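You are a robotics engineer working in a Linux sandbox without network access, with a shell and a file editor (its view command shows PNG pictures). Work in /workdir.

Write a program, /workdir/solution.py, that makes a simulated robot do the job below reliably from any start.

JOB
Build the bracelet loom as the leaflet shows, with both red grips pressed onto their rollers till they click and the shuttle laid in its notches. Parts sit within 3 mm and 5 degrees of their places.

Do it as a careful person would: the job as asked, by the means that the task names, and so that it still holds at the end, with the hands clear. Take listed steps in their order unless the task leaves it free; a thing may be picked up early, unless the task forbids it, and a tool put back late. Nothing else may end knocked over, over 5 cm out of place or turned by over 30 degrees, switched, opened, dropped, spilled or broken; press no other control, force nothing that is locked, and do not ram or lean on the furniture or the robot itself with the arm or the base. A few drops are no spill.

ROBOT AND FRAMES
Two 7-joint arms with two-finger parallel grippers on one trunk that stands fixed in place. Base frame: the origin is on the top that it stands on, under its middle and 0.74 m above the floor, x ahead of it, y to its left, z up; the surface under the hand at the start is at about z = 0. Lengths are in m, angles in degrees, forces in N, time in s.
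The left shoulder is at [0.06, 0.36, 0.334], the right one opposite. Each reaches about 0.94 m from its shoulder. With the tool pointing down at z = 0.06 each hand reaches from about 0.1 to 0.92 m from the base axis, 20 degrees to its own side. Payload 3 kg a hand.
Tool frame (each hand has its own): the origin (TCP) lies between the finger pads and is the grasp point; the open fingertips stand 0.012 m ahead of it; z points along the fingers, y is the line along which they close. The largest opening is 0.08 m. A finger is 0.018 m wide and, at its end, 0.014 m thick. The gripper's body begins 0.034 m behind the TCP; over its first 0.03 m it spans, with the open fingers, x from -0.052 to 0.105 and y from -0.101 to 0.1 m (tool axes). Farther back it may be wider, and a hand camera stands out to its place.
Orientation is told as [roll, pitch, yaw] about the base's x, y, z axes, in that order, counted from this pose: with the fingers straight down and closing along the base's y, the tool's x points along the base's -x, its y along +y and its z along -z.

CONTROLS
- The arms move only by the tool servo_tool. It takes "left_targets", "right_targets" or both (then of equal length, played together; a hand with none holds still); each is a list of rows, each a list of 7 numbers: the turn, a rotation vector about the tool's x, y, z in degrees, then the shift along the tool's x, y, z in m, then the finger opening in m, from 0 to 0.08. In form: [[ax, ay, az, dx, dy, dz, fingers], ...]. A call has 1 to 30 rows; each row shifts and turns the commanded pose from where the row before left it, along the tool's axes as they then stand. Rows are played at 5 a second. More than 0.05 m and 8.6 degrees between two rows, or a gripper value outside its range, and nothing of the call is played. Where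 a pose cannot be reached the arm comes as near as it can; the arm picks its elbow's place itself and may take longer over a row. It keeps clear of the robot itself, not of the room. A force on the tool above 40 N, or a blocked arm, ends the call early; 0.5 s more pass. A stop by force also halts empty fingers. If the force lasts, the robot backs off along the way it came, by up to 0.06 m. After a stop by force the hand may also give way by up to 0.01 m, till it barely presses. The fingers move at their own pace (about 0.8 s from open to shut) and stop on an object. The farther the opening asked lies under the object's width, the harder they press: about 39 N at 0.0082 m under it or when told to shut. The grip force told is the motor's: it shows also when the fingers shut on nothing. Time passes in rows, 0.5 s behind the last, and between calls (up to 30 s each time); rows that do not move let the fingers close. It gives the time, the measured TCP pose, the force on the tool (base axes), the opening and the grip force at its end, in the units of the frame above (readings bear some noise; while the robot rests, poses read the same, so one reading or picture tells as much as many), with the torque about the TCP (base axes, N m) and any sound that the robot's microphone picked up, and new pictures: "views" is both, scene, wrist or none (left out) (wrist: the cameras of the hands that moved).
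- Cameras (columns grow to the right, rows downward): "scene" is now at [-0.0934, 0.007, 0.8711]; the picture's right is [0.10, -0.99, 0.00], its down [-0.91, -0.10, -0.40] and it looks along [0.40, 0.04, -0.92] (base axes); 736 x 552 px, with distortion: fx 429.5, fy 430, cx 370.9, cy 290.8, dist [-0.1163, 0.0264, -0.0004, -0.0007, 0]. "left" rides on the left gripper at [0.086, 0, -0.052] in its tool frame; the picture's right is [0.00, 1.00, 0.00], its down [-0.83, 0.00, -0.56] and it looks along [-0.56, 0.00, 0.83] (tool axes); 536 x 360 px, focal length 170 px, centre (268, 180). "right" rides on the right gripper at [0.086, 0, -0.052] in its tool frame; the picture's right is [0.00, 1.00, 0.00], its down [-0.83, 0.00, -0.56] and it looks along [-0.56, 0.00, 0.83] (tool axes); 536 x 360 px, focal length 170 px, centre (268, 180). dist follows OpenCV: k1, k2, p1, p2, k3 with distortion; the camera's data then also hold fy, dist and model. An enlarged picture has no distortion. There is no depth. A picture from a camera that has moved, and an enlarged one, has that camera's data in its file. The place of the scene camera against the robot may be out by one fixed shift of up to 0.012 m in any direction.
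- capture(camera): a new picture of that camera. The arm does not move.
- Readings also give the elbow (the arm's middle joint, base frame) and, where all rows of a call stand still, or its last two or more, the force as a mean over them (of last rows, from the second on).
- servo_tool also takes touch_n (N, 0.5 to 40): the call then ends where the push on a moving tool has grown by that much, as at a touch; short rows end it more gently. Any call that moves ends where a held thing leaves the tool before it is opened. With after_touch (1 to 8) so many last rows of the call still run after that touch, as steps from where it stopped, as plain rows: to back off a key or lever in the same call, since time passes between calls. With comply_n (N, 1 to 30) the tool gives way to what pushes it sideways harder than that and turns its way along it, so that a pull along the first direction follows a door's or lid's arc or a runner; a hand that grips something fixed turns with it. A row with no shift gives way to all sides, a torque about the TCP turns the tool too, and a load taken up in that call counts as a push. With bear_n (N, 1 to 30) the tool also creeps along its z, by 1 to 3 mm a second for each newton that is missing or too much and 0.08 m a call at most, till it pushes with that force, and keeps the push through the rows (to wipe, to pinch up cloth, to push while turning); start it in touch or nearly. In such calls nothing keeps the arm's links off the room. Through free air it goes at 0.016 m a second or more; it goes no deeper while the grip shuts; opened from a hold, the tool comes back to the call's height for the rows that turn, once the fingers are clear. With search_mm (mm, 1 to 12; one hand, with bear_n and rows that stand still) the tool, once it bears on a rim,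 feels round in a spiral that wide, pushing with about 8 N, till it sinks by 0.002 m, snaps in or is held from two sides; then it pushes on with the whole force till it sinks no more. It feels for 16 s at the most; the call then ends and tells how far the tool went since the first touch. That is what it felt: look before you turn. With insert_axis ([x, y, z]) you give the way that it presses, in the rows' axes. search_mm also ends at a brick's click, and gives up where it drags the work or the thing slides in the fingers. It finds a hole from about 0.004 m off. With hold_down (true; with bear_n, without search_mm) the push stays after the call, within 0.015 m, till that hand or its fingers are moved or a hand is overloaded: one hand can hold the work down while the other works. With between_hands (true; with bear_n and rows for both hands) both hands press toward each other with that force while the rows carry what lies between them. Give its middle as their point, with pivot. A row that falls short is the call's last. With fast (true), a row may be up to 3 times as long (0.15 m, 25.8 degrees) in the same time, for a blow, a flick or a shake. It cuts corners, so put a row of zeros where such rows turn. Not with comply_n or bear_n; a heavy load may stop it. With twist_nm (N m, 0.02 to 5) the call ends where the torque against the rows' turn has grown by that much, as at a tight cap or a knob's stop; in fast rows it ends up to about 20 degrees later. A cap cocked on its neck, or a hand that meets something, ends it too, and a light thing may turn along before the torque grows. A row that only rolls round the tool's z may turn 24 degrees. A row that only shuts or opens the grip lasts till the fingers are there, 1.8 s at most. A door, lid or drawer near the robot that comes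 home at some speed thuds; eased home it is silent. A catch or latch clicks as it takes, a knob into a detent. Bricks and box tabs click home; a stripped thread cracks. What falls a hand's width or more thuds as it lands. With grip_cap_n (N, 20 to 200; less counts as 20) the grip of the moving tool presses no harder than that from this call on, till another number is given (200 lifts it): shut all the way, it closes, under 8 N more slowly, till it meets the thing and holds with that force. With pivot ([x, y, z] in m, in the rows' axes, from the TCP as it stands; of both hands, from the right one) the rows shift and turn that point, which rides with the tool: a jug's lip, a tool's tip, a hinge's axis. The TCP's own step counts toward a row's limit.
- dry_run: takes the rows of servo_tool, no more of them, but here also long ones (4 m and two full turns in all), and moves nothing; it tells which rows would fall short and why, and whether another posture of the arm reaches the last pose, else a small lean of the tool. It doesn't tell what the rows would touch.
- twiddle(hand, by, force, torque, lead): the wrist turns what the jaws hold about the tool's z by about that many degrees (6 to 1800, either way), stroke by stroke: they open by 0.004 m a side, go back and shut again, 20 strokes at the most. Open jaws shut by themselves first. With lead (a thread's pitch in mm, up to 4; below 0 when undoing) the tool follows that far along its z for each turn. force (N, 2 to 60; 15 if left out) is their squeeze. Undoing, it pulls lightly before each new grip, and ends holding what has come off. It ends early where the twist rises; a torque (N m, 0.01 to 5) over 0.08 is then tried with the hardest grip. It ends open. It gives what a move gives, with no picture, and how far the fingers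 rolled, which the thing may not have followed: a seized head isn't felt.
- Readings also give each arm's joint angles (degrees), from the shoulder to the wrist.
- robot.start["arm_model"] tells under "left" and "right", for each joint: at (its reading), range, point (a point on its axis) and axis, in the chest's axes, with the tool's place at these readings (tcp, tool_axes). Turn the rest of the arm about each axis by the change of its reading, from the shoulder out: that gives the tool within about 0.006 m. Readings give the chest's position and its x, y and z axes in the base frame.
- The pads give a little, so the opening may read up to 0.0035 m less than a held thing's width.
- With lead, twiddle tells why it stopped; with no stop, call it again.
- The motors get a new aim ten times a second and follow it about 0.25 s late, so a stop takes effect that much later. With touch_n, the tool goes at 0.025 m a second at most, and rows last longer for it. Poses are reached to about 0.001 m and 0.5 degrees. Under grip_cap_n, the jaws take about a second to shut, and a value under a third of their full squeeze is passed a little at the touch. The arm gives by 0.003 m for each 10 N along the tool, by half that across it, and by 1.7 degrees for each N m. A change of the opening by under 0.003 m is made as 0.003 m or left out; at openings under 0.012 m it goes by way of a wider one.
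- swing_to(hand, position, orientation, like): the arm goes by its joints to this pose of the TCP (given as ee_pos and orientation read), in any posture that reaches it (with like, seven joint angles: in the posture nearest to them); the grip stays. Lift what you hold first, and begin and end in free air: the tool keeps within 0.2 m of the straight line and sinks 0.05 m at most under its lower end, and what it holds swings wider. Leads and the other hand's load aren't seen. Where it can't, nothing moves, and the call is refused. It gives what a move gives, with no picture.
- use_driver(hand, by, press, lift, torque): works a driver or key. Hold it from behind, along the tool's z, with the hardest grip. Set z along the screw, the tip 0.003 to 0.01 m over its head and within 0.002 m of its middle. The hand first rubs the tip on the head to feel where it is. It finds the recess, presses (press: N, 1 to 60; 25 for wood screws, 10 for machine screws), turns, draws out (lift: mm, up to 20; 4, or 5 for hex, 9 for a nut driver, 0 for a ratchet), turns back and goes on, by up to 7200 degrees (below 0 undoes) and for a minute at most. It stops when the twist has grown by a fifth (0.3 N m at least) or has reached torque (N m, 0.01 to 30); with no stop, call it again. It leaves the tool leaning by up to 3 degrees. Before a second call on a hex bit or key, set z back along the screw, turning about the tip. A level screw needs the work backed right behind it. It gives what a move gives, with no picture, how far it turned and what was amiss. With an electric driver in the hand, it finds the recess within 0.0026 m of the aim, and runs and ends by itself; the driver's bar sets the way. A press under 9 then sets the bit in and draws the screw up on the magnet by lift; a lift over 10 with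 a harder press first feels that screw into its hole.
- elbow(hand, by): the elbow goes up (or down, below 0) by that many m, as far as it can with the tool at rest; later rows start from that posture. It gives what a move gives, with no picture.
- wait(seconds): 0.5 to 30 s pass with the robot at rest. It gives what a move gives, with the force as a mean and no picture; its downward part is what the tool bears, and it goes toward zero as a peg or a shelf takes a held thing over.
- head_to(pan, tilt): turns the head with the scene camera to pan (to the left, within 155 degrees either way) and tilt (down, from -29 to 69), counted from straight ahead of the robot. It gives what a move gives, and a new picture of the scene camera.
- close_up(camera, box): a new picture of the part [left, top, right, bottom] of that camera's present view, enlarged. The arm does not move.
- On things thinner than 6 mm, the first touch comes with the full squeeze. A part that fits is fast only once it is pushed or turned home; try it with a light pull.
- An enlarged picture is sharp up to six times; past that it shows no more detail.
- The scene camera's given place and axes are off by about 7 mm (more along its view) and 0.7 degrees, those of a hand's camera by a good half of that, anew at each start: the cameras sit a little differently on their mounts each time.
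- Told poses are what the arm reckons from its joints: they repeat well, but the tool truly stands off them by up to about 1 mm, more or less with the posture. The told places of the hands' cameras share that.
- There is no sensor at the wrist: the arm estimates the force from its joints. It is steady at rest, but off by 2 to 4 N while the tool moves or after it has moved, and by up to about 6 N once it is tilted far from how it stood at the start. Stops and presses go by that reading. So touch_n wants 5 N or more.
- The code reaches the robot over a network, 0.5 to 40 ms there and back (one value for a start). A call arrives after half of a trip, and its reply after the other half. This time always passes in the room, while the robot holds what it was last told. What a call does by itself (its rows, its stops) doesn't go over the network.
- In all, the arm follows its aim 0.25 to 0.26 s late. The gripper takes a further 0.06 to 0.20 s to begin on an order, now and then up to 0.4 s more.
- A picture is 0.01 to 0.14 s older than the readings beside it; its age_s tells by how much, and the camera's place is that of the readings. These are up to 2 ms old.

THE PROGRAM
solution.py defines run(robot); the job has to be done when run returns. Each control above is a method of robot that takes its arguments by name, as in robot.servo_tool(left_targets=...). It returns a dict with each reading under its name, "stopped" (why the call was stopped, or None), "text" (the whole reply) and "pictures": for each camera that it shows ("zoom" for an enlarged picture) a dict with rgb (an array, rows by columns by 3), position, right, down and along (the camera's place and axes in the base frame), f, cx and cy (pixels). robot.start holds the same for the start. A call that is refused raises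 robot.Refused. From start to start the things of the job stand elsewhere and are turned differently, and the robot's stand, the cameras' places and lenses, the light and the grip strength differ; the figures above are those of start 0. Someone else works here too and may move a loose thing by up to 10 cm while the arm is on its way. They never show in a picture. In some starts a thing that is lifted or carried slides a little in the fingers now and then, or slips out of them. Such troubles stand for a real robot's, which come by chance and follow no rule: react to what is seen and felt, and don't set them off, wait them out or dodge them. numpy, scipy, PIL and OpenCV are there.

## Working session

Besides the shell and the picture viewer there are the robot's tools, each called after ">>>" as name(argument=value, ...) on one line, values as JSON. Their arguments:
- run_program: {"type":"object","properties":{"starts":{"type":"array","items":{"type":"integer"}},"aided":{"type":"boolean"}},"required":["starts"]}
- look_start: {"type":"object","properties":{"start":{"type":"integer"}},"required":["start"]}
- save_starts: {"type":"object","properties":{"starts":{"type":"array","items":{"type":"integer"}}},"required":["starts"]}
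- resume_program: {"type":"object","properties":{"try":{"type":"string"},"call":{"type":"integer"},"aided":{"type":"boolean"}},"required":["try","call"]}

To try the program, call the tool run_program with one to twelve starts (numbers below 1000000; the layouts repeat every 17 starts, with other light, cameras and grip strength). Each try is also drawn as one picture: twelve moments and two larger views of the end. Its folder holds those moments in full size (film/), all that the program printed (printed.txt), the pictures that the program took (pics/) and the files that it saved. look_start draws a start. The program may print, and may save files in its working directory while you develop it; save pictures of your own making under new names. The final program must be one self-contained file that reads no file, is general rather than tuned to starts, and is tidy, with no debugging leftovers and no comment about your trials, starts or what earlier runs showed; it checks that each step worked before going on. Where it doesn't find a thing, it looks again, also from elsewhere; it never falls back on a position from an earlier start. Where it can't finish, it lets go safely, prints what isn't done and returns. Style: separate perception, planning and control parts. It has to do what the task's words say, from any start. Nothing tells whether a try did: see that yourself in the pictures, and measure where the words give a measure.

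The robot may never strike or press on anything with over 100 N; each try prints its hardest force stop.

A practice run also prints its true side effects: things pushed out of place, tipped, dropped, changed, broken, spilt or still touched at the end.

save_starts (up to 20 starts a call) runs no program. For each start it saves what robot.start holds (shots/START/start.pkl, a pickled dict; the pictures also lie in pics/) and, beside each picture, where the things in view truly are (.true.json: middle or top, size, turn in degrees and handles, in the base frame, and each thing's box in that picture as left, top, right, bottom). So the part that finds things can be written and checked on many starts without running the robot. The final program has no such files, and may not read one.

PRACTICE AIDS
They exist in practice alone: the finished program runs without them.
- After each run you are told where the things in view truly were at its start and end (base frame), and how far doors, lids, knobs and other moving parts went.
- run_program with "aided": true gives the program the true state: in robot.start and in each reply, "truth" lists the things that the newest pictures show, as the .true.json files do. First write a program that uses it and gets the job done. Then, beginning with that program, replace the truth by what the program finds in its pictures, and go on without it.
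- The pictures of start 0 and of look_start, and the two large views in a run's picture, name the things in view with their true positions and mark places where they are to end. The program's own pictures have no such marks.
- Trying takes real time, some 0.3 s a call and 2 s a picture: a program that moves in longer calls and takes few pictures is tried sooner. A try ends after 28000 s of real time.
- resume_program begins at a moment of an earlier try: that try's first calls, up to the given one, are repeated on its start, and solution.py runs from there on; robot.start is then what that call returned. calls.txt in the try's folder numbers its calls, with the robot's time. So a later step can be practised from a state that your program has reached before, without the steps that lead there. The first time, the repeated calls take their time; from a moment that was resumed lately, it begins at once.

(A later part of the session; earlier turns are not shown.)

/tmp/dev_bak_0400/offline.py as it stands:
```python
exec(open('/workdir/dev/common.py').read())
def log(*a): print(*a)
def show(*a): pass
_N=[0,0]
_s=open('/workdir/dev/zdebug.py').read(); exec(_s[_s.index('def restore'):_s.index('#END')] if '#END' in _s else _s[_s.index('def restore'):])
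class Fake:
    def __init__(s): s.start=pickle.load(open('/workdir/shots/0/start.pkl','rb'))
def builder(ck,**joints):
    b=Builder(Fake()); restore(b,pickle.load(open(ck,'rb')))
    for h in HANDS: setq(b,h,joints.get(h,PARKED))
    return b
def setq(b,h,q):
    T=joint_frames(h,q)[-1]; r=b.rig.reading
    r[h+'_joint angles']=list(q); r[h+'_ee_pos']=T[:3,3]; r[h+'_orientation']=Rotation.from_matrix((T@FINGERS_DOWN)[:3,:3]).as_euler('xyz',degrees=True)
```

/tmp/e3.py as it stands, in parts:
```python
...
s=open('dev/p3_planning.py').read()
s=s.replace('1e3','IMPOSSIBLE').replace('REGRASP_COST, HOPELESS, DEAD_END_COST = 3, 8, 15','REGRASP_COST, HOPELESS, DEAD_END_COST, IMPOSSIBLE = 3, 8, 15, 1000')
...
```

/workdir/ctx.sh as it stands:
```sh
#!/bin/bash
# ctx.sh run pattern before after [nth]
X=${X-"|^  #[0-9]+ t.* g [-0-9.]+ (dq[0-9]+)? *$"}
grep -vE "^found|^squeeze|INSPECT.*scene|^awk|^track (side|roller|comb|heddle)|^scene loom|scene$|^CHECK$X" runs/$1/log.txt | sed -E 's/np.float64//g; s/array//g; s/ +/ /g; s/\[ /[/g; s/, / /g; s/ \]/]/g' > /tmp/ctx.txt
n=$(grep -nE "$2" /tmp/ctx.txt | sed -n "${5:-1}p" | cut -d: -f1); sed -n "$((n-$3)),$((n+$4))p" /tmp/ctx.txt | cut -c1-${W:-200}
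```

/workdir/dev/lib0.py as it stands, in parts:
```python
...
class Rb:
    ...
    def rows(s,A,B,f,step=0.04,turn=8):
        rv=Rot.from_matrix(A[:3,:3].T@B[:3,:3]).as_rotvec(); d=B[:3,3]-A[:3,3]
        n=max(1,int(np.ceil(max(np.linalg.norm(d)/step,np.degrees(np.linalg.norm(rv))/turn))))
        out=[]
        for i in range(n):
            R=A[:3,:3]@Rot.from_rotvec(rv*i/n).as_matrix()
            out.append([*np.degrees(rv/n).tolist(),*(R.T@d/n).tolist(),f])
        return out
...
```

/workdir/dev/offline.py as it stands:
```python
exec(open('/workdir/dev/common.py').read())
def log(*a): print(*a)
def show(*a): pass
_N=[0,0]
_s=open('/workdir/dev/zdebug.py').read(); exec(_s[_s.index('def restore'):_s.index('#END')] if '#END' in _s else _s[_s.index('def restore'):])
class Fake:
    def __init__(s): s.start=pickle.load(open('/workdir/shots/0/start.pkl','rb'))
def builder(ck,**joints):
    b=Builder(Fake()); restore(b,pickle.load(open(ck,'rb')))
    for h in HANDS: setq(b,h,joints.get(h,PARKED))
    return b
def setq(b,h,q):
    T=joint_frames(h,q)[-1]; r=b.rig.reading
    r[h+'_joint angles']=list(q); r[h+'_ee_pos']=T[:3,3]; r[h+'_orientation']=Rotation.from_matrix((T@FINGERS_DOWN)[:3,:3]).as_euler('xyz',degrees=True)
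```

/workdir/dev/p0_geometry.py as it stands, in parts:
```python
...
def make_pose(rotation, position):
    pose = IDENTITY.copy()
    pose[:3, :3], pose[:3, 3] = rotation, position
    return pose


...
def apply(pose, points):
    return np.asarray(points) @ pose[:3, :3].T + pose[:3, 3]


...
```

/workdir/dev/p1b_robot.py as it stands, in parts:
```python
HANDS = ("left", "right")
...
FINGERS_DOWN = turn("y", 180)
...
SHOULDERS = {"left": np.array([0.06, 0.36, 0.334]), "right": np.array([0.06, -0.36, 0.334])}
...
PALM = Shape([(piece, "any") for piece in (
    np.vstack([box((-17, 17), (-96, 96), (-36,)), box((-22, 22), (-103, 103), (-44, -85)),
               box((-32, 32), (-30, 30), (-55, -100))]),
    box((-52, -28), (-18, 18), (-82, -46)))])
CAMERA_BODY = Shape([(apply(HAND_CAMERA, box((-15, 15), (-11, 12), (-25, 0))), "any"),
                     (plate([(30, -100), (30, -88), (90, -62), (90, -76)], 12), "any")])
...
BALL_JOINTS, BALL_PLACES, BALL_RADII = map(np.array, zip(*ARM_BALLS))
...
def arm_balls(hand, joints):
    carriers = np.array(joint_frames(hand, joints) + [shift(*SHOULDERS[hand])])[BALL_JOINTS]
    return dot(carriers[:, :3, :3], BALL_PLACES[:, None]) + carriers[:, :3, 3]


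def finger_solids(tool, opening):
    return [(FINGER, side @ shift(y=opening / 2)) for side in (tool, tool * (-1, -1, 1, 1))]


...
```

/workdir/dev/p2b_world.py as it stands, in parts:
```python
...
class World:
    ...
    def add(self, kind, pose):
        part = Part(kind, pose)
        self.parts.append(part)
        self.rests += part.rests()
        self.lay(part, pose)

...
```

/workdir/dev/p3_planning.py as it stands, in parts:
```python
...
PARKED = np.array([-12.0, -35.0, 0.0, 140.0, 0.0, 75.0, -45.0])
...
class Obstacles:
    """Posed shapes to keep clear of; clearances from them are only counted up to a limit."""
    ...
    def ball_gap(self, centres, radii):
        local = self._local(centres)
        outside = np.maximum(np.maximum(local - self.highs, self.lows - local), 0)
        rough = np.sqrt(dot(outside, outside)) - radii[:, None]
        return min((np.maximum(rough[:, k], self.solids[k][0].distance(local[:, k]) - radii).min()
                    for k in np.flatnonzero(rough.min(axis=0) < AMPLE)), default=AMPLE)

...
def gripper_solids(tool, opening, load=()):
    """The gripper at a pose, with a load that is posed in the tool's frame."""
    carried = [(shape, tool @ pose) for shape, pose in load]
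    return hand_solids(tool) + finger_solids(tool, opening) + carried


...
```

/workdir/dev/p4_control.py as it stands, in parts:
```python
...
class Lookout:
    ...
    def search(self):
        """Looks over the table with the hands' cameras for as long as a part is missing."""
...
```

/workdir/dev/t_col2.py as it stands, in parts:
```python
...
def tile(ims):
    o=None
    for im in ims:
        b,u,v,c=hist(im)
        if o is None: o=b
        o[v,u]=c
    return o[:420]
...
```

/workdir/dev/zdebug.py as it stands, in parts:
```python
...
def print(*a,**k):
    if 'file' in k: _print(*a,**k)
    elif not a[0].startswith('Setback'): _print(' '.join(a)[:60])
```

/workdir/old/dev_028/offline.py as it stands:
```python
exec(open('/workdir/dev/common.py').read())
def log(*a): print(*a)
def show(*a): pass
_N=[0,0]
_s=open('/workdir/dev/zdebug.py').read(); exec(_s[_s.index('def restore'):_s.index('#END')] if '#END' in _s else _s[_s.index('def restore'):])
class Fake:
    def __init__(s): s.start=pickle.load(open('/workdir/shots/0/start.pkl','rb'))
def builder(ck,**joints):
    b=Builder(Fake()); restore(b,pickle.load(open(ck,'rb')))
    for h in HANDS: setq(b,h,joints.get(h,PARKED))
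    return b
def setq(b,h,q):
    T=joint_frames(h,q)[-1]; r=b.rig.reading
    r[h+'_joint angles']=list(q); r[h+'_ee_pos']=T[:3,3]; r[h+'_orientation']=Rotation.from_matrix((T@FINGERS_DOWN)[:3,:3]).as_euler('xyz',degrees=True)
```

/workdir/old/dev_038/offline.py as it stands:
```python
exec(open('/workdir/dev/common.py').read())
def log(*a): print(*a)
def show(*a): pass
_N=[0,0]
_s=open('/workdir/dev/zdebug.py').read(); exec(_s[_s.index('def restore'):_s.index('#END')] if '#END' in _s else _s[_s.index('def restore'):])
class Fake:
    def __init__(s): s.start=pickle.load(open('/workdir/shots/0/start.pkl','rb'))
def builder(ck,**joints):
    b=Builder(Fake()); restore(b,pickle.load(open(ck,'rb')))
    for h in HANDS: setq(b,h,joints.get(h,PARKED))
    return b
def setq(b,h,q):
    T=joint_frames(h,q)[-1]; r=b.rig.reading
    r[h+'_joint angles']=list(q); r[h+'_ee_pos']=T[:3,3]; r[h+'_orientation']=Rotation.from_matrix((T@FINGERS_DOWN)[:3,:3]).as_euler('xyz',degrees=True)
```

```bash
cd /workdir && X="" W=260 ./ctx.sh 042_start117 "===== left grip" 1 62
```

```text
scene seats 0.95 0.99 0.83 0.9
===== left grip right 6.2 lean 35
 #265 t373.7 servo_tool right 2 [0.4187 -0.4361 0.4132] [0.1 0.0 32.9] F [0.2 1.2 -1.0] M [-0.09 0.01 0.06] g 0.055 
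 #266 t375.7 swing_to right 0 [0.2889 -0.2545 0.0885] [0.1 34.9 -1.8] F [-0.6 1.2 -1.2] M [0.11 -0.08 0.44] g 0.055 dq4 
 #268 view 104 right
confirm grip 0.81 [0. -0.29 0.64 0.34 0. -0.]
 #269 t378.1 servo_tool right 4 [0.2894 -0.2549 0.0542] [0.1 34.9 -2.2] F [-1.4 1.1 -0.1] M [-0.04 -0.22 0.38] g 0.055 
 #270 view 105 right
confirm grip 0.81 [0. -0.27 -0.01 -0.25 0. 0.]
 #271 t379.3 servo_tool right 3 [0.2895 -0.2547 0.052] [0.1 34.9 -2.2] F [-1.6 1.0 0.1] M [0.02 -0.25 0.43] g 0.055 
 #272 t381.1 servo_tool right 2 {'touch_n': 7} [0.2892 -0.255 0.019] [0.1 35.0 -1.8] F [-1.7 1.6 -0.5] M [-0.05 -0.16 0.49] g 0.055 
 #273 t382.2 servo_tool right 3 [0.2893 -0.2549 0.0192] [0.1 35.0 -1.7] F [-1.8 1.6 -0.5] M [-0.05 -0.16 0.49] g 0.055 
 #274 t383.5 servo_tool right 2 [0.2893 -0.2549 0.0192] [0.1 35.0 -1.7] F [-1.8 1.6 -0.5] M [-0.06 -0.15 0.48] g 0.0323 
 #275 t384.4 servo_tool right 2 [0.2893 -0.2549 0.0192] [0.1 35.0 -1.7] F [-1.8 1.7 -0.5] M [-0.06 -0.16 0.49] g 0.0323 
 #276 t385.8 servo_tool right 1 {'touch_n': 14} [0.2895 -0.2547 0.0395] [0.1 35.0 -1.7] F [-0.6 1.0 -3.0] M [-0.05 0.03 0.26] g 0.0323 
 #277 t387.3 servo_tool right 5 [0.2898 -0.2547 0.0888] [0.1 35.0 -1.7] F [-1.9 1.1 -1.6] M [-0.03 -0.16 0.28] g 0.0323 
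 #278 view 106 right
track grip (0.91 ([0.71 -1.03 -0.3  0.01 -0.09 0.01]))
deliver grip right (3.8 'lean' 55 '')
 #279 t389.2 servo_tool left 2 [0.4186 0.4366 0.4134] [0.0 -0.1 -33.0] F [1.9 0.0 1.4] M [0.12 0.18 0.09] g 0.08 
 #280 t394.2 swing_to left 0 [0.2534 0.0413 0.2107] [-0.1 -35.2 -14.9] F [0.9 2.2 0.4] M [-0.35 0.17 -0.14] g 0.08 dq2 
 #281 t395.8 swing_to right 0 [0.3385 -0.1561 0.1369] [28.9 28.7 62.8] F [-1.2 -0.2 -1.9] M [0.04 -0.06 0.38] g 0.0323 dq1 
 #282 t400.2 swing_to right 0 [0.4146 0.0183 0.1302] [0.5 -54.9 -105.5] F [-1.7 -0.9 -3.1] M [-0.29 -0.17 0.09] g 0.0319 dq1 
 #284 view 107 right
 #285 view 108 left
loom 0.82 base [-0.25 0.55 0.01 0.01 -0.01 0.07] play [-2.31 0.34 -1.33 0.06 0.17 0.22]
track grip (0.79 ([2.32 -0.96 4.22 -0.  0.33 -0.])) (0.83 ([1.73 -0.99 4.27 0.04 3.44 0.04])) (0.83 ([1.73 -0.98 4.27 0.04 3.45 0.04]))
 #286 t405.2 servo_tool right 3 {'touch_n': 10.5} [0.4162 0.0199 0.0641] [0.0 -55.3 -105.0] F [-0.5 -1.0 -1.7] M [-0.16 -0.12 0.33] g 0.0319 
 #287 t406.3 servo_tool right 3 [0.4161 0.0197 0.0639] [0.0 -55.5 -105.0] F [-1.0 -0.9 -2.4] M [-0.15 -0.12 0.41] g 0.0319 
 #288 view 109 right
 #289 view 110 left
loom 0.82 base [0.3 -0.89 0.9 -0. -0.01 -0.3] play [-0.65 1.06 -2.49 -0.01 -0.05 0.09]
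track grip (0.82 ([1.93 -1.  4.07 0.02 0.16 0.01])) (0.82 ([1.98 -0.98 4.15 0.03 0.28 0.03])) (0.82 ([1.98 -0.98 4.15 0.04 0.28 0.03]))
 #290 t407.9 servo_tool right 1 {'touch_n': 10.5} [0.414 0.0116 0.0647] [-0.1 -55.0 -105.3] F [-1.4 0.4 -3.7] M [-0.36 -0.05 0.27] g 0.0319 
 #291 t409.1 servo_tool right 3 [0.414 0.0116 0.0648] [-0.1 -55.0 -105.3] F [-1.1 0.4 -3.7] M [-0.35 -0.02 0.2] g 0.0319 
 #292 view 111 right
 #293 view 112 left
loom 0.89 base [-0.14 -0.04 -0.45 0.01 -0.01 0.08] play [-0.54 0.1 -2.41 0.04 -0.02 0.06]
track grip (0.79 ([1.95 -0.99 3.98 0.01 0.1  0.])) (0.76 ([2.08 -0.98 4.23 0.03 -0.66 0.01])) (0.77 ([2.09 -0.97 4.19 0.03 -0.46 0.01]))
 #294 t410.9 servo_tool right 3 [0.4137 0.0104 0.0638] [-0.1 -55.0 -105.3] F [-0.6 1.0 -3.4] M [-0.39 0.06 0.26] g 0.0319 
 #295 t412.9 servo_tool right 8 {'touch_n': 7} [0.4116 0.0029 0.0647] [-0.1 -55.1 -105.3] F [-1.2 0.8 -2.2] M [-0.36 0.04 0.29] g 0.0319 STOP stopped in row 7 (right hand): touch 
 #296 view 113 right
 #297 view 114 left
loom 0.76 base [-0.08 0.84 1.13 0. 0.01 -0.2] play [-3.45 -0.39 8.96 -0.04 -0.03 0.19]
slipped [0.591 -9.613 -0.272]
 #298 t414.6 servo_tool right 1 {'touch_n': 14} [0.4167 0.0208 0.0623] [-0.1 -55.1 -104.9] F [-1.6 -0.7 -3.5] M [-0.23 -0.2 0.26] g 0.0319 
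SETBACK the left grip does not go in 
 #300 t420.0 servo_tool right 4 {'touch_n': 14} [0.4168 0.0204 0.1586] [-0.1 -55.1 -104.8] F [-1.4 -0.7 -3.5] M [-0.21 -0.11 0.12] g 0.0319 
 #301 t424.0 swing_to right 0 [0.4427 -0.4048 0.4008] [-0.1 -4.9 53.9] F [1.1 -0.9 -0.2] M [0.12 0.01 0.06] g 0.0 dq18 STOP stopped (right hand): the held thing left the tool; the commanded pose is now the measured one {'heard': 'thud'}
SETBACK the right arm was stopped: stopped (right hand): the held thing left the tool; the commanded pose is now the measured one 
 #303 t429.2 swing_to left 0 [0.4186 0.4362 0.4137] [0.1 -0.2 -32.8] F [1.9 0.9 0.9] M [-0.17 0.14 -0.01] g 0.08 dq1 
 #304 t430.4 swing_to right 0 [0.4181 -0.4366 0.4133] [-0.1 0.0 33.1] F [1.4 0.4 0.0] M [0.0 0.29 -0.05] g 0.0 dq1 
scene seats 0.95 0.98 0.83 0.81
 #307 t434.9 swing_to right 0 [0.3379 -0.5219 0.2184] [0.0 0.0 150.0] F [0.7 -0.3 -0.3] M [0.12 0.06 0.14] g 0.0 dq1 
 #309 view 117 right
 #310 t440.5 swing_to right 0 [0.1667 -0.1212 0.2209] [-0.1 19.9 59.9] F [0.2 0.3 -1.8] M [0.07 0.01 0.11] g 0.0 dq0 
 #312 view 118 right
 #313 t445.4 swing_to right 0 [0.4585 -0.2222 0.2185] [0.1 0.1 150.0] F [-0.8 0.4 -0.5] M [-0.22 0.02 -0.02] g 0.0 dq2 
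 #315 view 119 right
 #316 t449.3 swing_to right 0 [0.4186 -0.4365 0.4137] [-0.1 0.1 32.8] F [0.6 0.4 -0.6] M [-0.01 0.09 -0.06] g 0.0 dq1 
 #317 t451.5 swing_to left 0 [0.1664 0.1211 0.2208] [0.0 20.0 -60.0] F [0.6 1.1 0.5] M [-0.13 -0.03 0.12] g 0.08 dq0 
 #319 view 120 left
 #320 t456.3 swing_to left 0 [0.4587 0.2219 0.2193] [-0.1 -0.3 -149.7] F [0.7 0.5 0.3] M [-0.13 -0.01 -0.01] g 0.08 dq2 
 #322 view 121 left
```

View /workdir/runs/042_start117/film.png

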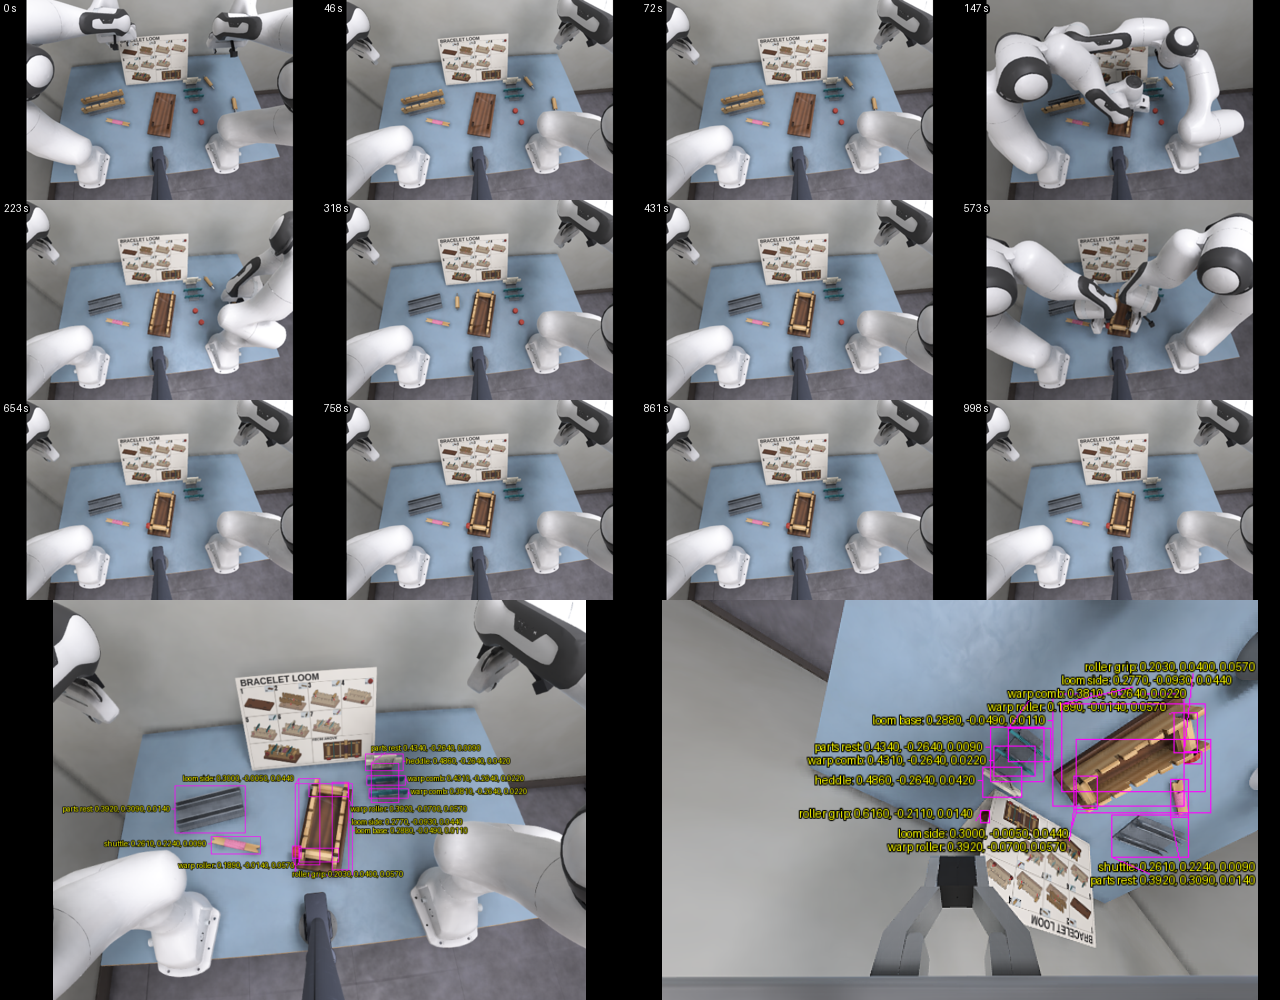

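```bash
cd /workdir && grep -H -B4 "^slipped" runs/0[34]*/log.txt | grep -E "servo_tool|slipped" | sed -E 's/.*runs\/([0-9]+_start[0-9]+).log.txt.*servo_tool ([a-z]+) ([0-9]+).*\] \[([-0-9.]+), ([-0-9.]+), [-0-9.]+\] F (\[[^]]*\]).* g ([0-9.]+) *(STOP stopped in row ([0-9]+))?.*/\1 \2 rows\3 pitch\5 \6 g\7 stop\9/; s/.*slipped/ -> /' | paste - - | awk '{print}' | grep -E "stop[0-9]" | tail -50; grep -h "^slipped" runs/0[34]*/log.txt | wc -l; grep -h "left the tool" runs/0[234]*/log.txt | grep "#" | sed -E 's/ F \[.*//' | cut -c1-110
```

```text
037_start34 left rows8 pitch55.0 [0.6, -1.1, -1.6] g0.0319 stop7	 ->  [ 0.322 -7.206  0.504]
041_start107 right rows8 pitch-37.6 [-0.5, -0.2, 1.0] g0.0321 stop7	 ->  [  0.77  -11.802   0.414]
042_start115 left rows8 pitch44.9 [3.0, 1.4, 0.6] g0.032 stop6	 ->  [ 0.041 -7.907 -0.545]
042_start117 right rows8 pitch-55.1 [-1.2, 0.8, -2.2] g0.0319 stop7	 ->  [ 0.591 -9.613 -0.272]
44
  #90 t136.6 swing_to right 0  [0.2928, 0.2262, 0.1345] [-0.5, -14.3, -154.4]
  #663 t1258.9 swing_to left 0  [0.4796, 0.3605, 0.0881] [-0.1, 0.2, 14.8]
  #1479 t3117.3 servo_tool left 4  [0.4793, 0.3603, 0.033] [0.0, 0.0, 15.0]
  #436 t798.1 swing_to right 0  [0.196, 0.0441, 0.089] [-0.2, 4.5, 164.0]
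  #76 t120.2 servo_tool left 5  [0.4214, 0.2198, 0.1083] [0.0, -0.3, -93.7]
  #581 t799.5 servo_tool right 5  [0.1998, 0.1916, 0.0818] [0.1, 0.1, -95.7]
  #116 t166.1 servo_tool left 5  [0.4017, 0.3837, 0.1242] [0.2, -0.3, -67.4]
  #558 t787.0 swing_to right 0  [0.1903, 0.0423, 0.1876] [-0.1, -0.1, -150.7]
  #738 t1078.3 servo_tool left 5  [0.4797, 0.4391, 0.0844] [0.0, -0.3, -135.1]
  #144 t209.5 swing_to left 0  [0.3285, 0.0275, 0.1776] [0.1, 11.3, -44.4]
  #193 t255.8 swing_to right 0  [0.3183, -0.1695, 0.1145] [0.0, 15.0, 102.2]
  #460 t695.3 servo_tool right 5  [0.1927, 0.2024, 0.0775] [-0.1, 0.0, 146.3]
  #492 t728.2 swing_to right 0  [0.1664, 0.1096, 0.1061] [0.4, 0.0, -143.9]
  #80 t139.2 swing_to right 0  [0.2083, 0.1549, 0.1295] [1.5, -9.9, 103.3]
  #355 t558.6 swing_to left 0  [0.4552, 0.2857, 0.2568] [0.0, 14.9, -11.1]
  #556 t769.6 swing_to right 0  [0.4498, -0.4037, 0.1078] [0.5, -24.0, 172.1]
  #301 t424.0 swing_to right 0  [0.4427, -0.4048, 0.4008] [-0.1, -4.9, 53.9]
```

```bash
cd /workdir && grep -H "robot's body" runs/0*/log.txt | sed -E "s/.log.txt: +#[0-9]+ t[0-9.]+ servo_tool//; s/ F \[.* g / g /; s/\{'touch_n': [0-9.]+\}//; s/\{'(left|right) hand out.*short by/ short/; s/runs.//" | cut -c1-140 | awk '{k=$1 $4 $5 $6; if(k!=p)print; p=k}'; grep -h -o "the arm would meet[a-z' ]*\|row [0-9]*: [a-z' ]*;" runs/0*/log.txt | sed -E 's/row [0-9]+: //' | sort | uniq -c; cat dev/zfoot.py
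```

```text
021_start9 right 4  [0.2459, 0.3116, 0.1135] [-0.1, 15.0, -87.5] g 0.0338    short 0.007 m and 0.0 degrees)"}
021_start9 right 4  [0.2452, 0.3114, 0.1143] [0.1, 15.2, -87.6] g 0.0338    short 0.008 m and 0.0 degrees)"}
021_start9 right 4  [0.2451, 0.311, 0.1138] [-0.2, 15.0, -87.6] g 0.0338    short 0.008 m and 0.0 degrees)"}
021_start9 right 4  [0.2454, 0.3112, 0.1146] [0.0, 15.1, -87.6] g 0.0338    short 0.008 m and 0.0 degrees)"}
021_start9 right 4  [0.245, 0.312, 0.1142] [0.1, 15.2, -87.5] g 0.0338    short 0.008 m and 0.0 degrees)"}
025_start10 right 9  [0.255, 0.2995, 0.0984] [0.3, -0.3, -104.7] g 0.0474    short 0.015 m and 2.0 degrees)"}
025_start10 right 8  [0.2559, 0.2997, 0.0984] [-0.4, 0.1, 77.4] g 0.0474    short 0.014 m and 0.0 degrees)"}
028_start10 right 9  [0.2561, 0.3, 0.0979] [0.4, -0.3, -103.9] g 0.0474    short 0.014 m and 2.0 degrees)"}
028_start4 left 3  [0.2024, -0.2499, 0.072] [35.0, -29.8, 97.8] g 0.0321    short 0.014 m and 0.0 degrees)"}
028_start4 left 3  [0.2029, -0.2504, 0.0729] [35.2, -29.8, 97.6] g 0.0321    short 0.015 m and 0.0 degrees)"}
028_start9 left 9  [0.1776, -0.293, 0.1016] [-2.2, 53.9, -4.5] g 0.0549    short 0.016 m and 2.0 degrees)"}
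037_start43 right 20  [0.1703, -0.3097, 0.0922] [1.0, 54.3, 34.3] g 0.0553    short 0.007 m and 1.0 degrees)"}
037_start43 right 2  [0.169, -0.3095, 0.0572] [1.0, 54.5, 33.0] g 0.0553    short 0.003 m and 1.0 degrees)"}
037_start43 right 2  [0.1689, -0.3096, 0.0537] [1.0, 54.6, 33.0] g 0.0553    short 0.013 m and 0.0 degrees)"}
037_start43 right 4  [0.1692, -0.3095, 0.071] [0.8, 54.5, 32.9] g 0.0553    short 0.009 m and 0.0 degrees)"}
037_start43 right 20  [0.1706, -0.3095, 0.0926] [1.1, 54.2, 33.7] g 0.0553    short 0.006 m and 1.0 degrees)"}
037_start43 right 2  [0.1693, -0.3092, 0.0572] [0.7, 54.3, 33.5] g 0.0553    short 0.004 m and 1.0 degrees)"}
037_start43 right 2  [0.1691, -0.3092, 0.0551] [0.7, 54.3, 33.6] g 0.0553    short 0.003 m and 0.0 degrees)"}
037_start43 right 2  [0.1693, -0.3091, 0.0451] [0.7, 54.4, 33.5] g 0.0553    short 0.006 m and 0.0 degrees)"}
037_start43 right 4  [0.1693, -0.309, 0.12] [0.6, 54.3, 33.1] g 0.0553    short 0.011 m and 0.0 degrees)"}
037_start43 right 20  [0.1703, -0.3096, 0.0931] [1.0, 54.0, 33.3] g 0.0553    short 0.006 m and 1.0 degrees)"}
037_start43 right 2  [0.1692, -0.3085, 0.0575] [1.1, 54.0, 33.9] g 0.0553    short 0.004 m and 1.0 degrees)"}
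037_start43 right 2  [0.1689, -0.3085, 0.0554] [0.4, 54.2, 32.8] g 0.0553    short 0.003 m and 1.0 degrees)"}
037_start43 right 2  [0.169, -0.3087, 0.0519] [0.4, 54.3, 32.8] g 0.0553    short 0.013 m and 0.0 degrees)"}
042_start111 right 18  [0.1786, -0.3025, 0.0933] [1.2, 53.7, -0.2] g 0.0549    short 0.009 m and 1.0 degrees)"}
042_start111 right 2  [0.1784, -0.3027, 0.0585] [1.4, 53.8, -0.6] g 0.0549    short 0.005 m and 1.0 degrees)"}
042_start111 right 2  [0.1782, -0.3025, 0.0565] [1.4, 53.8, -0.6] g 0.0549    short 0.005 m and 1.0 degrees)"}
042_start111 right 1  [0.1714, -0.3012, 0.0276] [0.3, 54.8, -2.0] g 0.032    short 0.013 m and 0.0 degrees)"}
042_start111 right 5  [0.1698, -0.3013, 0.0265] [0.3, 54.8, -2.0] g 0.0439    short 0.022 m and 0.0 degrees)"}
042_start111 left 9  [0.1779, -0.2934, 0.1017] [-2.0, 53.9, -4.5] g 0.0551    short 0.016 m and 2.0 degrees)"}
042_start111 right 18  [0.179, -0.3031, 0.0929] [1.6, 53.7, -0.5] g 0.055    short 0.009 m and 1.0 degrees)"}
042_start111 right 4  [0.1783, -0.303, 0.0877] [1.7, 53.8, -0.5] g 0.055    short 0.012 m and 0.0 degrees)"}
042_start111 right 18  [0.1793, -0.3041, 0.094] [1.6, 53.3, -0.4] g 0.055    short 0.012 m and 2.0 degrees)"}
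     16 the arm would meet the other arm;
     37 the arm would meet the robot's body;


def run(robot):
    b=Builder(robot); w=b.world; rig=b.rig; b.get_bearings(); b.eyes.survey(); b.site=Site(w.base.local,w.base.local,0)
    foot=SHOULDERS['right']*LEVEL
    near=lambda: min(w.loose(GRIP),key=lambda p:np.linalg.norm(p.local[:3,3]-foot))
    p=near(); d=unit((foot-p.local[:3,3])*LEVEL)
    room=b.arms.rooms(p)['right']
    s=cheapest(room.station(shift(*(p.local[:3,3]*LEVEL-d*.043+UP*.019))@turn('z',heading(-d)+y)@FINGERS_DOWN@turn('y',t),None) for y in range(-40,41,10) for t in (40,45,50,55)); T=s.tool
    rig.fingers('right',0); b.arms.send('right',s.hover_joints); rig.glide('right',T)
    rig.play('right',moved(T,d*.028),stride=2*MM); rig.play('right',T,moved(T,.07*UP)); w.forget(p)
    for k in range(9):
        try:
            b.eyes.survey(); checkpoint(b); p=near()
            if np.linalg.norm(p.local[:3,3]-foot)>.25 and len(w.loose(GRIP))==2: print('cleared'); return
            b.clear_away(p)
        except Setback as e:
            log('SETBACK',e)
            with contextlib.suppress(Setback): b.recover()
```

```bash
cd /workdir && cat > dev/t_berth.py <<'E'
exec(open('/workdir/dev/offline.py').read())
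import glob,re
from scipy.optimize import least_squares
def T(p,o): return make_pose(Rotation.from_euler('xyz',o,degrees=True).as_matrix(),p)@FINGERS_DOWN
B=[([0.2455,0.3114,0.114],[0,15,-87.5]),([0.255,0.2995,0.098],[0.3,-.3,-104.7]),([0.2559,0.2997,0.098],[-.4,0,77.4]),([0.2026,-0.250,0.072],[35,-29.8,97.7]),([0.1777,-0.2932,0.1016],[-2,54,-4.5]),
([0.1703,-0.3097,0.092],[1,54.3,34]),([0.169,-0.3095,0.057],[1,54.5,33]),([0.1693,-0.309,0.12],[.6,54.3,33]),([0.1784,-0.3027,0.0585],[1.4,53.8,-0.6]),([0.179,-0.3031,0.093],[1.6,53.7,-.5])]
Ts=[T(*b) for b in B]; S=np.array([s[:2] for s in SHOULDERS.values()])
def g(t,x): return cdist(apply(t,np.array([[x[3] if len(x)>3 else 0,y*x[1],-x[0]] for y in (-1,0,1)]))[:,:2],S).min()-x[2]
for x0 in ([.07,.03,.175],[.07,.03,.175,0]):
    r=least_squares(lambda x:[g(t,x) for t in Ts],x0); print(r.x.round(4),(r.fun*1000).round(1))
    if len(x0)==3: X=r.x
def old(t,op=.055):
    c=np.vstack([arm_balls(h,PARKED)[:4] for h in HANDS]); return Obstacles(gripper_solids(t,op)).ball_gap(c,np.tile(BALL_RADII[:4],2))
print('old',[round(old(t)*1000) for t in Ts])
out=[]
for f in glob.glob('runs/0[234]*/log.txt'):
    for l in open(f):
        m=re.search(r'\[([-\d.]+, [-\d.]+, [-\d.]+)\] \[([-\d.]+, [-\d.]+, [-\d.]+)\] F',l)
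        if m and 'body' not in l:
            p,o=eval(m[1]),eval(m[2])
            if min(np.linalg.norm(S-p[:2],axis=1))<.24:
                t=T(p,o); out.append((round(g(t,X)*1000,1),round(old(t,.03)*1000),f[5:-8],p,o))
out.sort(); seen=set()
for o in out[:600]:
    k=(o[2],round(o[3][0],2),round(o[3][1],2))
    if k not in seen and len(seen)<32: seen.add(k); print(*o)
E
python dev/t_berth.py
```

```text
[0.059 0.036 0.167] [-3.5  0.6  1.4  2.3 -1.2  1.4  0.6  0.9 -1.4 -0.9]
[ 0.052  0.036  0.169 -0.012] [-0.5  0.1 -0.8  2.1 -1.3  1.2  0.4  0.8 -1.3 -0.8]
old [11, 21, 21, 16, 25, 23, 17, 17, 21, 27]
-9.5 15 040_start60 (0.1844, -0.2894, 0.0195) (-0.2, 40.0, -10.4)
-9.4 14 042_start111 (0.17, -0.3023, 0.0212) (0.3, 54.8, -2.0)
-9.3 29 034_start37 (0.2359, 0.3153, 0.0887) (-0.2, -0.2, 30.6)
-8.6 30 034_start37 (0.236, 0.3148, 0.1602) (0.0, 0.2, 30.5)
-4.9 9 034_start34 (0.0811, 0.2148, 0.0322) (0.1, -25.0, 119.9)
-4.3 13 021_start9 (0.2449, 0.3116, 0.1236) (0.2, 15.0, -87.4)
-4.0 13 021_start9 (0.2455, 0.3122, 0.1244) (0.1, 14.7, -87.4)
-1.7 26 028_start9 (0.177, -0.2927, 0.1601) (-2.3, 53.9, -4.5)
-1.6 20 042_start111 (0.1782, -0.3024, 0.1603) (1.7, 53.7, -0.4)
-1.5 30 028_start10 (0.1369, -0.1746, 0.3231) (0.0, -5.0, 0.1)
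-1.5 30 028_start10 (0.2242, 0.3047, 0.2038) (0.1, 0.0, 179.8)
-1.1 26 042_start111 (0.1778, -0.2929, 0.1605) (-2.2, 53.8, -4.5)
-0.6 30 028_start10 (0.1929, -0.2273, 0.4406) (-0.7, -3.3, 9.0)
-0.2 20 037_start42 (0.2276, 0.2609, 0.0165) (-0.2, -0.2, 22.5)
0.6 17 037_start43 (0.169, -0.3095, 0.0572) (1.0, 54.5, 33.0)
0.7 16 040_start60 (0.1645, -0.301, 0.0354) (0.0, 54.6, 30.0)
0.7 21 025_start10 (0.2551, 0.2994, 0.16) (0.3, -0.2, -104.8)
0.9 21 028_start10 (0.2555, 0.2997, 0.1598) (0.4, -0.2, -104.0)
1.5 15 040_start60 (0.158, -0.2894, 0.02) (0.1, 55.0, 28.4)
1.6 20 040_start60 (0.1654, -0.301, 0.0587) (-0.1, 54.7, 30.0)
2.2 17 041_start106 (0.1945, -0.2476, 0.062) (30.8, -12.8, 108.9)
2.3 23 028_start4 (0.2026, -0.2502, 0.1604) (35.2, -29.9, 97.6)
3.8 18 028_start4 (0.1932, -0.2431, 0.0641) (-30.7, 13.0, -70.3)
3.9 15 041_start106 (0.1898, -0.2384, 0.0616) (30.7, -12.8, 108.8)
5.0 19 037_start43 (0.1684, -0.2994, 0.0205) (0.0, 54.8, 28.1)
5.2 17 028_start10 (0.2418, 0.3679, 0.0187) (0.0, 30.2, 60.9)
5.3 19 028_start9 (0.1685, -0.2991, 0.0206) (0.3, 54.9, 28.6)
5.6 30 034_start37 (0.2234, 0.2902, 0.088) (3.3, 1.6, 145.5)
6.2 30 034_start37 (0.2265, 0.2964, 0.0386) (0.2, 0.1, 145.4)
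6.5 30 034_start37 (0.2306, 0.2921, 0.2034) (0.2, 0.0, -180.0)
7.0 30 026_start3 (0.2275, 0.2966, 0.0887) (0.0, 0.4, 145.9)
7.0 30 041_start105 (0.2276, 0.2972, 0.0885) (-0.1, 0.2, 146.0)
```

```bash
cd /workdir && sed -i 's/if len(x0)==3: X=r.x/X=r.x/; s/f\[5:-8\],p,o))/f[5:-8],p,o,l.split()[2:4]))/' dev/t_berth.py && python dev/t_berth.py | head -26
```

```text
[0.059 0.036 0.167] [-3.5  0.6  1.4  2.3 -1.2  1.4  0.6  0.9 -1.4 -0.9]
[ 0.052  0.036  0.169 -0.012] [-0.5  0.1 -0.8  2.1 -1.3  1.2  0.4  0.8 -1.3 -0.8]
old [11, 21, 21, 16, 25, 23, 17, 17, 21, 27]
-20.2 9 034_start34 (0.0811, 0.2148, 0.0322) (0.1, -25.0, 119.9) ['servo_tool', 'right']
-15.3 30 028_start10 (0.2242, 0.3047, 0.2038) (0.1, 0.0, 179.8) ['swing_to', 'right']
-9.6 14 042_start111 (0.17, -0.3023, 0.0212) (0.3, 54.8, -2.0) ['servo_tool', 'right']
-8.2 30 034_start37 (0.2234, 0.2902, 0.088) (3.3, 1.6, 145.5) ['servo_tool', 'right']
-7.7 30 034_start37 (0.2265, 0.2964, 0.0386) (0.2, 0.1, 145.4) ['servo_tool', 'right']
-7.1 30 034_start37 (0.2306, 0.2921, 0.2034) (0.2, 0.0, -180.0) ['swing_to', 'right']
-6.9 30 026_start3 (0.2275, 0.2966, 0.0887) (0.0, 0.4, 145.9) ['swing_to', 'right']
-6.9 30 041_start105 (0.2276, 0.2972, 0.0885) (-0.1, 0.2, 146.0) ['swing_to', 'right']
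-6.5 15 040_start60 (0.1844, -0.2894, 0.0195) (-0.2, 40.0, -10.4) ['servo_tool', 'right']
-3.8 21 028_start4 (0.1982, -0.2517, 0.064) (-30.7, 13.0, -70.3) ['servo_tool', 'left']
-3.6 18 028_start4 (0.1932, -0.2431, 0.0641) (-30.7, 13.0, -70.3) ['servo_tool', 'left']
-3.5 30 041_start108 (0.1885, 0.2748, 0.0265) (0.0, -25.0, 149.9) ['servo_tool', 'right']
-2.5 26 034_start34 (0.11, 0.1839, 0.0516) (0.0, -15.1, 141.8) ['servo_tool', 'right']
-2.4 22 025_start0 (0.1212, 0.1748, 0.0358) (0.0, -0.1, 142.7) ['servo_tool', 'right']
-2.0 30 026_start7 (0.2377, 0.3265, 0.0535) (0.0, 0.1, 178.1) ['servo_tool', 'right']
-1.7 26 028_start9 (0.177, -0.2927, 0.1601) (-2.3, 53.9, -4.5) ['servo_tool', 'left']
-1.5 20 042_start111 (0.1782, -0.3024, 0.1603) (1.7, 53.7, -0.4) ['servo_tool', 'right']
-1.2 13 021_start9 (0.2449, 0.3116, 0.1236) (0.2, 15.0, -87.4) ['swing_to', 'right']
-1.1 29 034_start37 (0.2359, 0.3153, 0.0887) (-0.2, -0.2, 30.6) ['swing_to', 'right']
-1.0 13 021_start9 (0.2455, 0.3122, 0.1244) (0.1, 14.7, -87.4) ['swing_to', 'right']
-1.0 26 042_start111 (0.1778, -0.2929, 0.1605) (-2.2, 53.8, -4.5) ['servo_tool', 'left']
-0.7 16 028_start4 (0.1865, -0.2291, 0.0637) (-30.7, 13.0, -70.3) ['servo_tool', 'left']
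-0.5 30 034_start37 (0.236, 0.3148, 0.1602) (0.0, 0.2, 30.5) ['servo_tool', 'right']
```

```bash
cd /workdir && cat >> dev/t_berth.py <<'E'
print('=======')
def parts(t):
    o=[]
    for sol in (finger_solids(t,.08),[(PALM,t)],[(CAMERA_BODY,t)]):
        P=np.vstack([apply(p,s.probes) for s,p in sol]); D=cdist(P[:,:2],S).min(axis=1); o.append((round(D.min()*1000),round(P[D.argmin(),2]*1000)))
    return o
for t,b in zip(Ts,B): print('B',parts(t),b)
seen=set(); rows=[]
for o in out:
    k=(o[2],round(o[3][0],2),round(o[3][1],2),round(o[3][2]/3,2))
    if k not in seen and o[0]<25: seen.add(k); rows.append((parts(T(o[3],o[4])),o[2:]))
for i in range(3):
    print('part',i)
    for r in sorted(rows,key=lambda r:r[0][i])[:9]: print(*r)
E
python dev/t_berth.py | sed -n '/=======/,$p'
```

```text
=======
B [(129, 140), (93, 162), (168, 190)] ([0.2455, 0.3114, 0.114], [0, 15, -87.5])
B [(138, 136), (101, 182), (199, 198)] ([0.255, 0.2995, 0.098], [0.3, -0.3, -104.7])
B [(138, 136), (101, 182), (203, 198)] ([0.2559, 0.2997, 0.098], [-0.4, 0, 77.4])
B [(127, 117), (100, 144), (171, 65)] ([0.2026, -0.25, 0.072], [35, -29.8, 97.7])
B [(101, 103), (133, 138), (113, 206)] ([0.1777, -0.2932, 0.1016], [-2, 54, -4.5])
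B [(107, 93), (139, 127), (102, 196)] ([0.1703, -0.3097, 0.092], [1, 54.3, 34])
B [(107, 58), (139, 92), (101, 161)] ([0.169, -0.3095, 0.057], [1, 54.5, 33])
B [(107, 121), (139, 155), (101, 224)] ([0.1693, -0.309, 0.12], [0.6, 54.3, 33])
B [(102, 58), (136, 93), (107, 162)] ([0.1784, -0.3027, 0.0585], [1.4, 53.8, -0.6])
B [(102, 92), (136, 127), (107, 196)] ([0.179, -0.3031, 0.093], [1.6, 53.7, -0.5])
part 0
[(93, 21), (127, 56), (102, 125)] ('042_start111', (0.17, -0.3023, 0.0212), (0.3, 54.8, -2.0), ['servo_tool', 'right'])
[(101, 162), (133, 197), (112, 264)] ('028_start9', (0.177, -0.2927, 0.1601), (-2.3, 53.9, -4.5), ['servo_tool', 'left'])
[(101, 162), (134, 197), (113, 265)] ('042_start111', (0.1778, -0.2929, 0.1605), (-2.2, 53.8, -4.5), ['servo_tool', 'left'])
[(102, 16), (120, 58), (102, 116)] ('040_start60', (0.1844, -0.2894, 0.0195), (-0.2, 40.0, -10.4), ['servo_tool', 'right'])
[(102, 23), (136, 58), (108, 127)] ('042_start111', (0.1789, -0.3017, 0.0235), (1.4, 53.9, -0.6), ['servo_tool', 'right'])
[(102, 56), (135, 91), (107, 160)] ('042_start111', (0.1782, -0.3025, 0.0565), (1.4, 53.8, -0.6), ['servo_tool', 'right'])
[(102, 160), (135, 194), (107, 264)] ('042_start111', (0.1782, -0.3024, 0.1603), (1.7, 53.7, -0.4), ['servo_tool', 'right'])
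[(107, 58), (139, 92), (101, 161)] ('037_start43', (0.169, -0.3095, 0.0572), (1.0, 54.5, 33.0), ['servo_tool', 'right'])
[(107, 90), (140, 125), (103, 194)] ('040_start60', (0.1579, -0.2887, 0.0901), (0.2, 54.9, 28.0), ['swing_to', 'left'])
part 1
[(128, 149), (92, 171), (167, 200)] ('021_start9', (0.2449, 0.3116, 0.1236), (0.2, 15.0, -87.4), ['swing_to', 'right'])
[(128, 150), (92, 172), (168, 201)] ('021_start9', (0.2455, 0.3122, 0.1244), (0.1, 14.7, -87.4), ['swing_to', 'right'])
[(128, 186), (93, 208), (168, 236)] ('021_start9', (0.2454, 0.3115, 0.1597), (0.0, 15.1, -87.6), ['servo_tool', 'right'])
[(135, 360), (95, 406), (170, 375)] ('028_start10', (0.1369, -0.1746, 0.3231), (0.0, -5.0, 0.1), ['swing_to', 'right'])
[(122, 77), (100, 145), (179, 87)] ('041_start106', (0.1945, -0.2476, 0.062), (30.8, -12.8, 108.9), ['servo_tool', 'left'])
[(127, 174), (100, 232), (171, 153)] ('028_start4', (0.2026, -0.2502, 0.1604), (35.2, -29.9, 97.6), ['servo_tool', 'left'])
[(125, 76), (101, 145), (175, 86)] ('041_start106', (0.1898, -0.2384, 0.0616), (30.7, -12.8, 108.8), ['servo_tool', 'left'])
[(122, 79), (101, 147), (217, 147)] ('028_start4', (0.1982, -0.2517, 0.064), (-30.7, 13.0, -70.3), ['servo_tool', 'left'])
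[(124, 79), (101, 147), (218, 148)] ('028_start4', (0.1932, -0.2431, 0.0641), (-30.7, 13.0, -70.3), ['servo_tool', 'left'])
part 2
[(107, 58), (139, 92), (101, 161)] ('037_start43', (0.169, -0.3095, 0.0572), (1.0, 54.5, 33.0), ['servo_tool', 'right'])
[(107, 161), (139, 195), (101, 264)] ('037_start43', (0.1696, -0.3096, 0.1601), (0.8, 54.4, 33.0), ['servo_tool', 'right'])
[(102, 16), (120, 58), (102, 116)] ('040_start60', (0.1844, -0.2894, 0.0195), (-0.2, 40.0, -10.4), ['servo_tool', 'right'])
[(93, 21), (127, 56), (102, 125)] ('042_start111', (0.17, -0.3023, 0.0212), (0.3, 54.8, -2.0), ['servo_tool', 'right'])
[(112, 36), (140, 70), (102, 139)] ('040_start60', (0.1645, -0.301, 0.0354), (0.0, 54.6, 30.0), ['servo_tool', 'right'])
[(112, 108), (140, 143), (102, 212)] ('040_start60', (0.1648, -0.3009, 0.108), (-0.2, 54.5, 29.9), ['servo_tool', 'right'])
[(108, 20), (140, 55), (103, 124)] ('040_start60', (0.158, -0.2894, 0.02), (0.1, 55.0, 28.4), ['servo_tool', 'left'])
[(112, 59), (140, 93), (103, 163)] ('040_start60', (0.1654, -0.301, 0.0587), (-0.1, 54.7, 30.0), ['servo_tool', 'right'])
[(107, 90), (140, 125), (103, 194)] ('040_start60', (0.1579, -0.2887, 0.0901), (0.2, 54.9, 28.0), ['swing_to', 'left'])
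```

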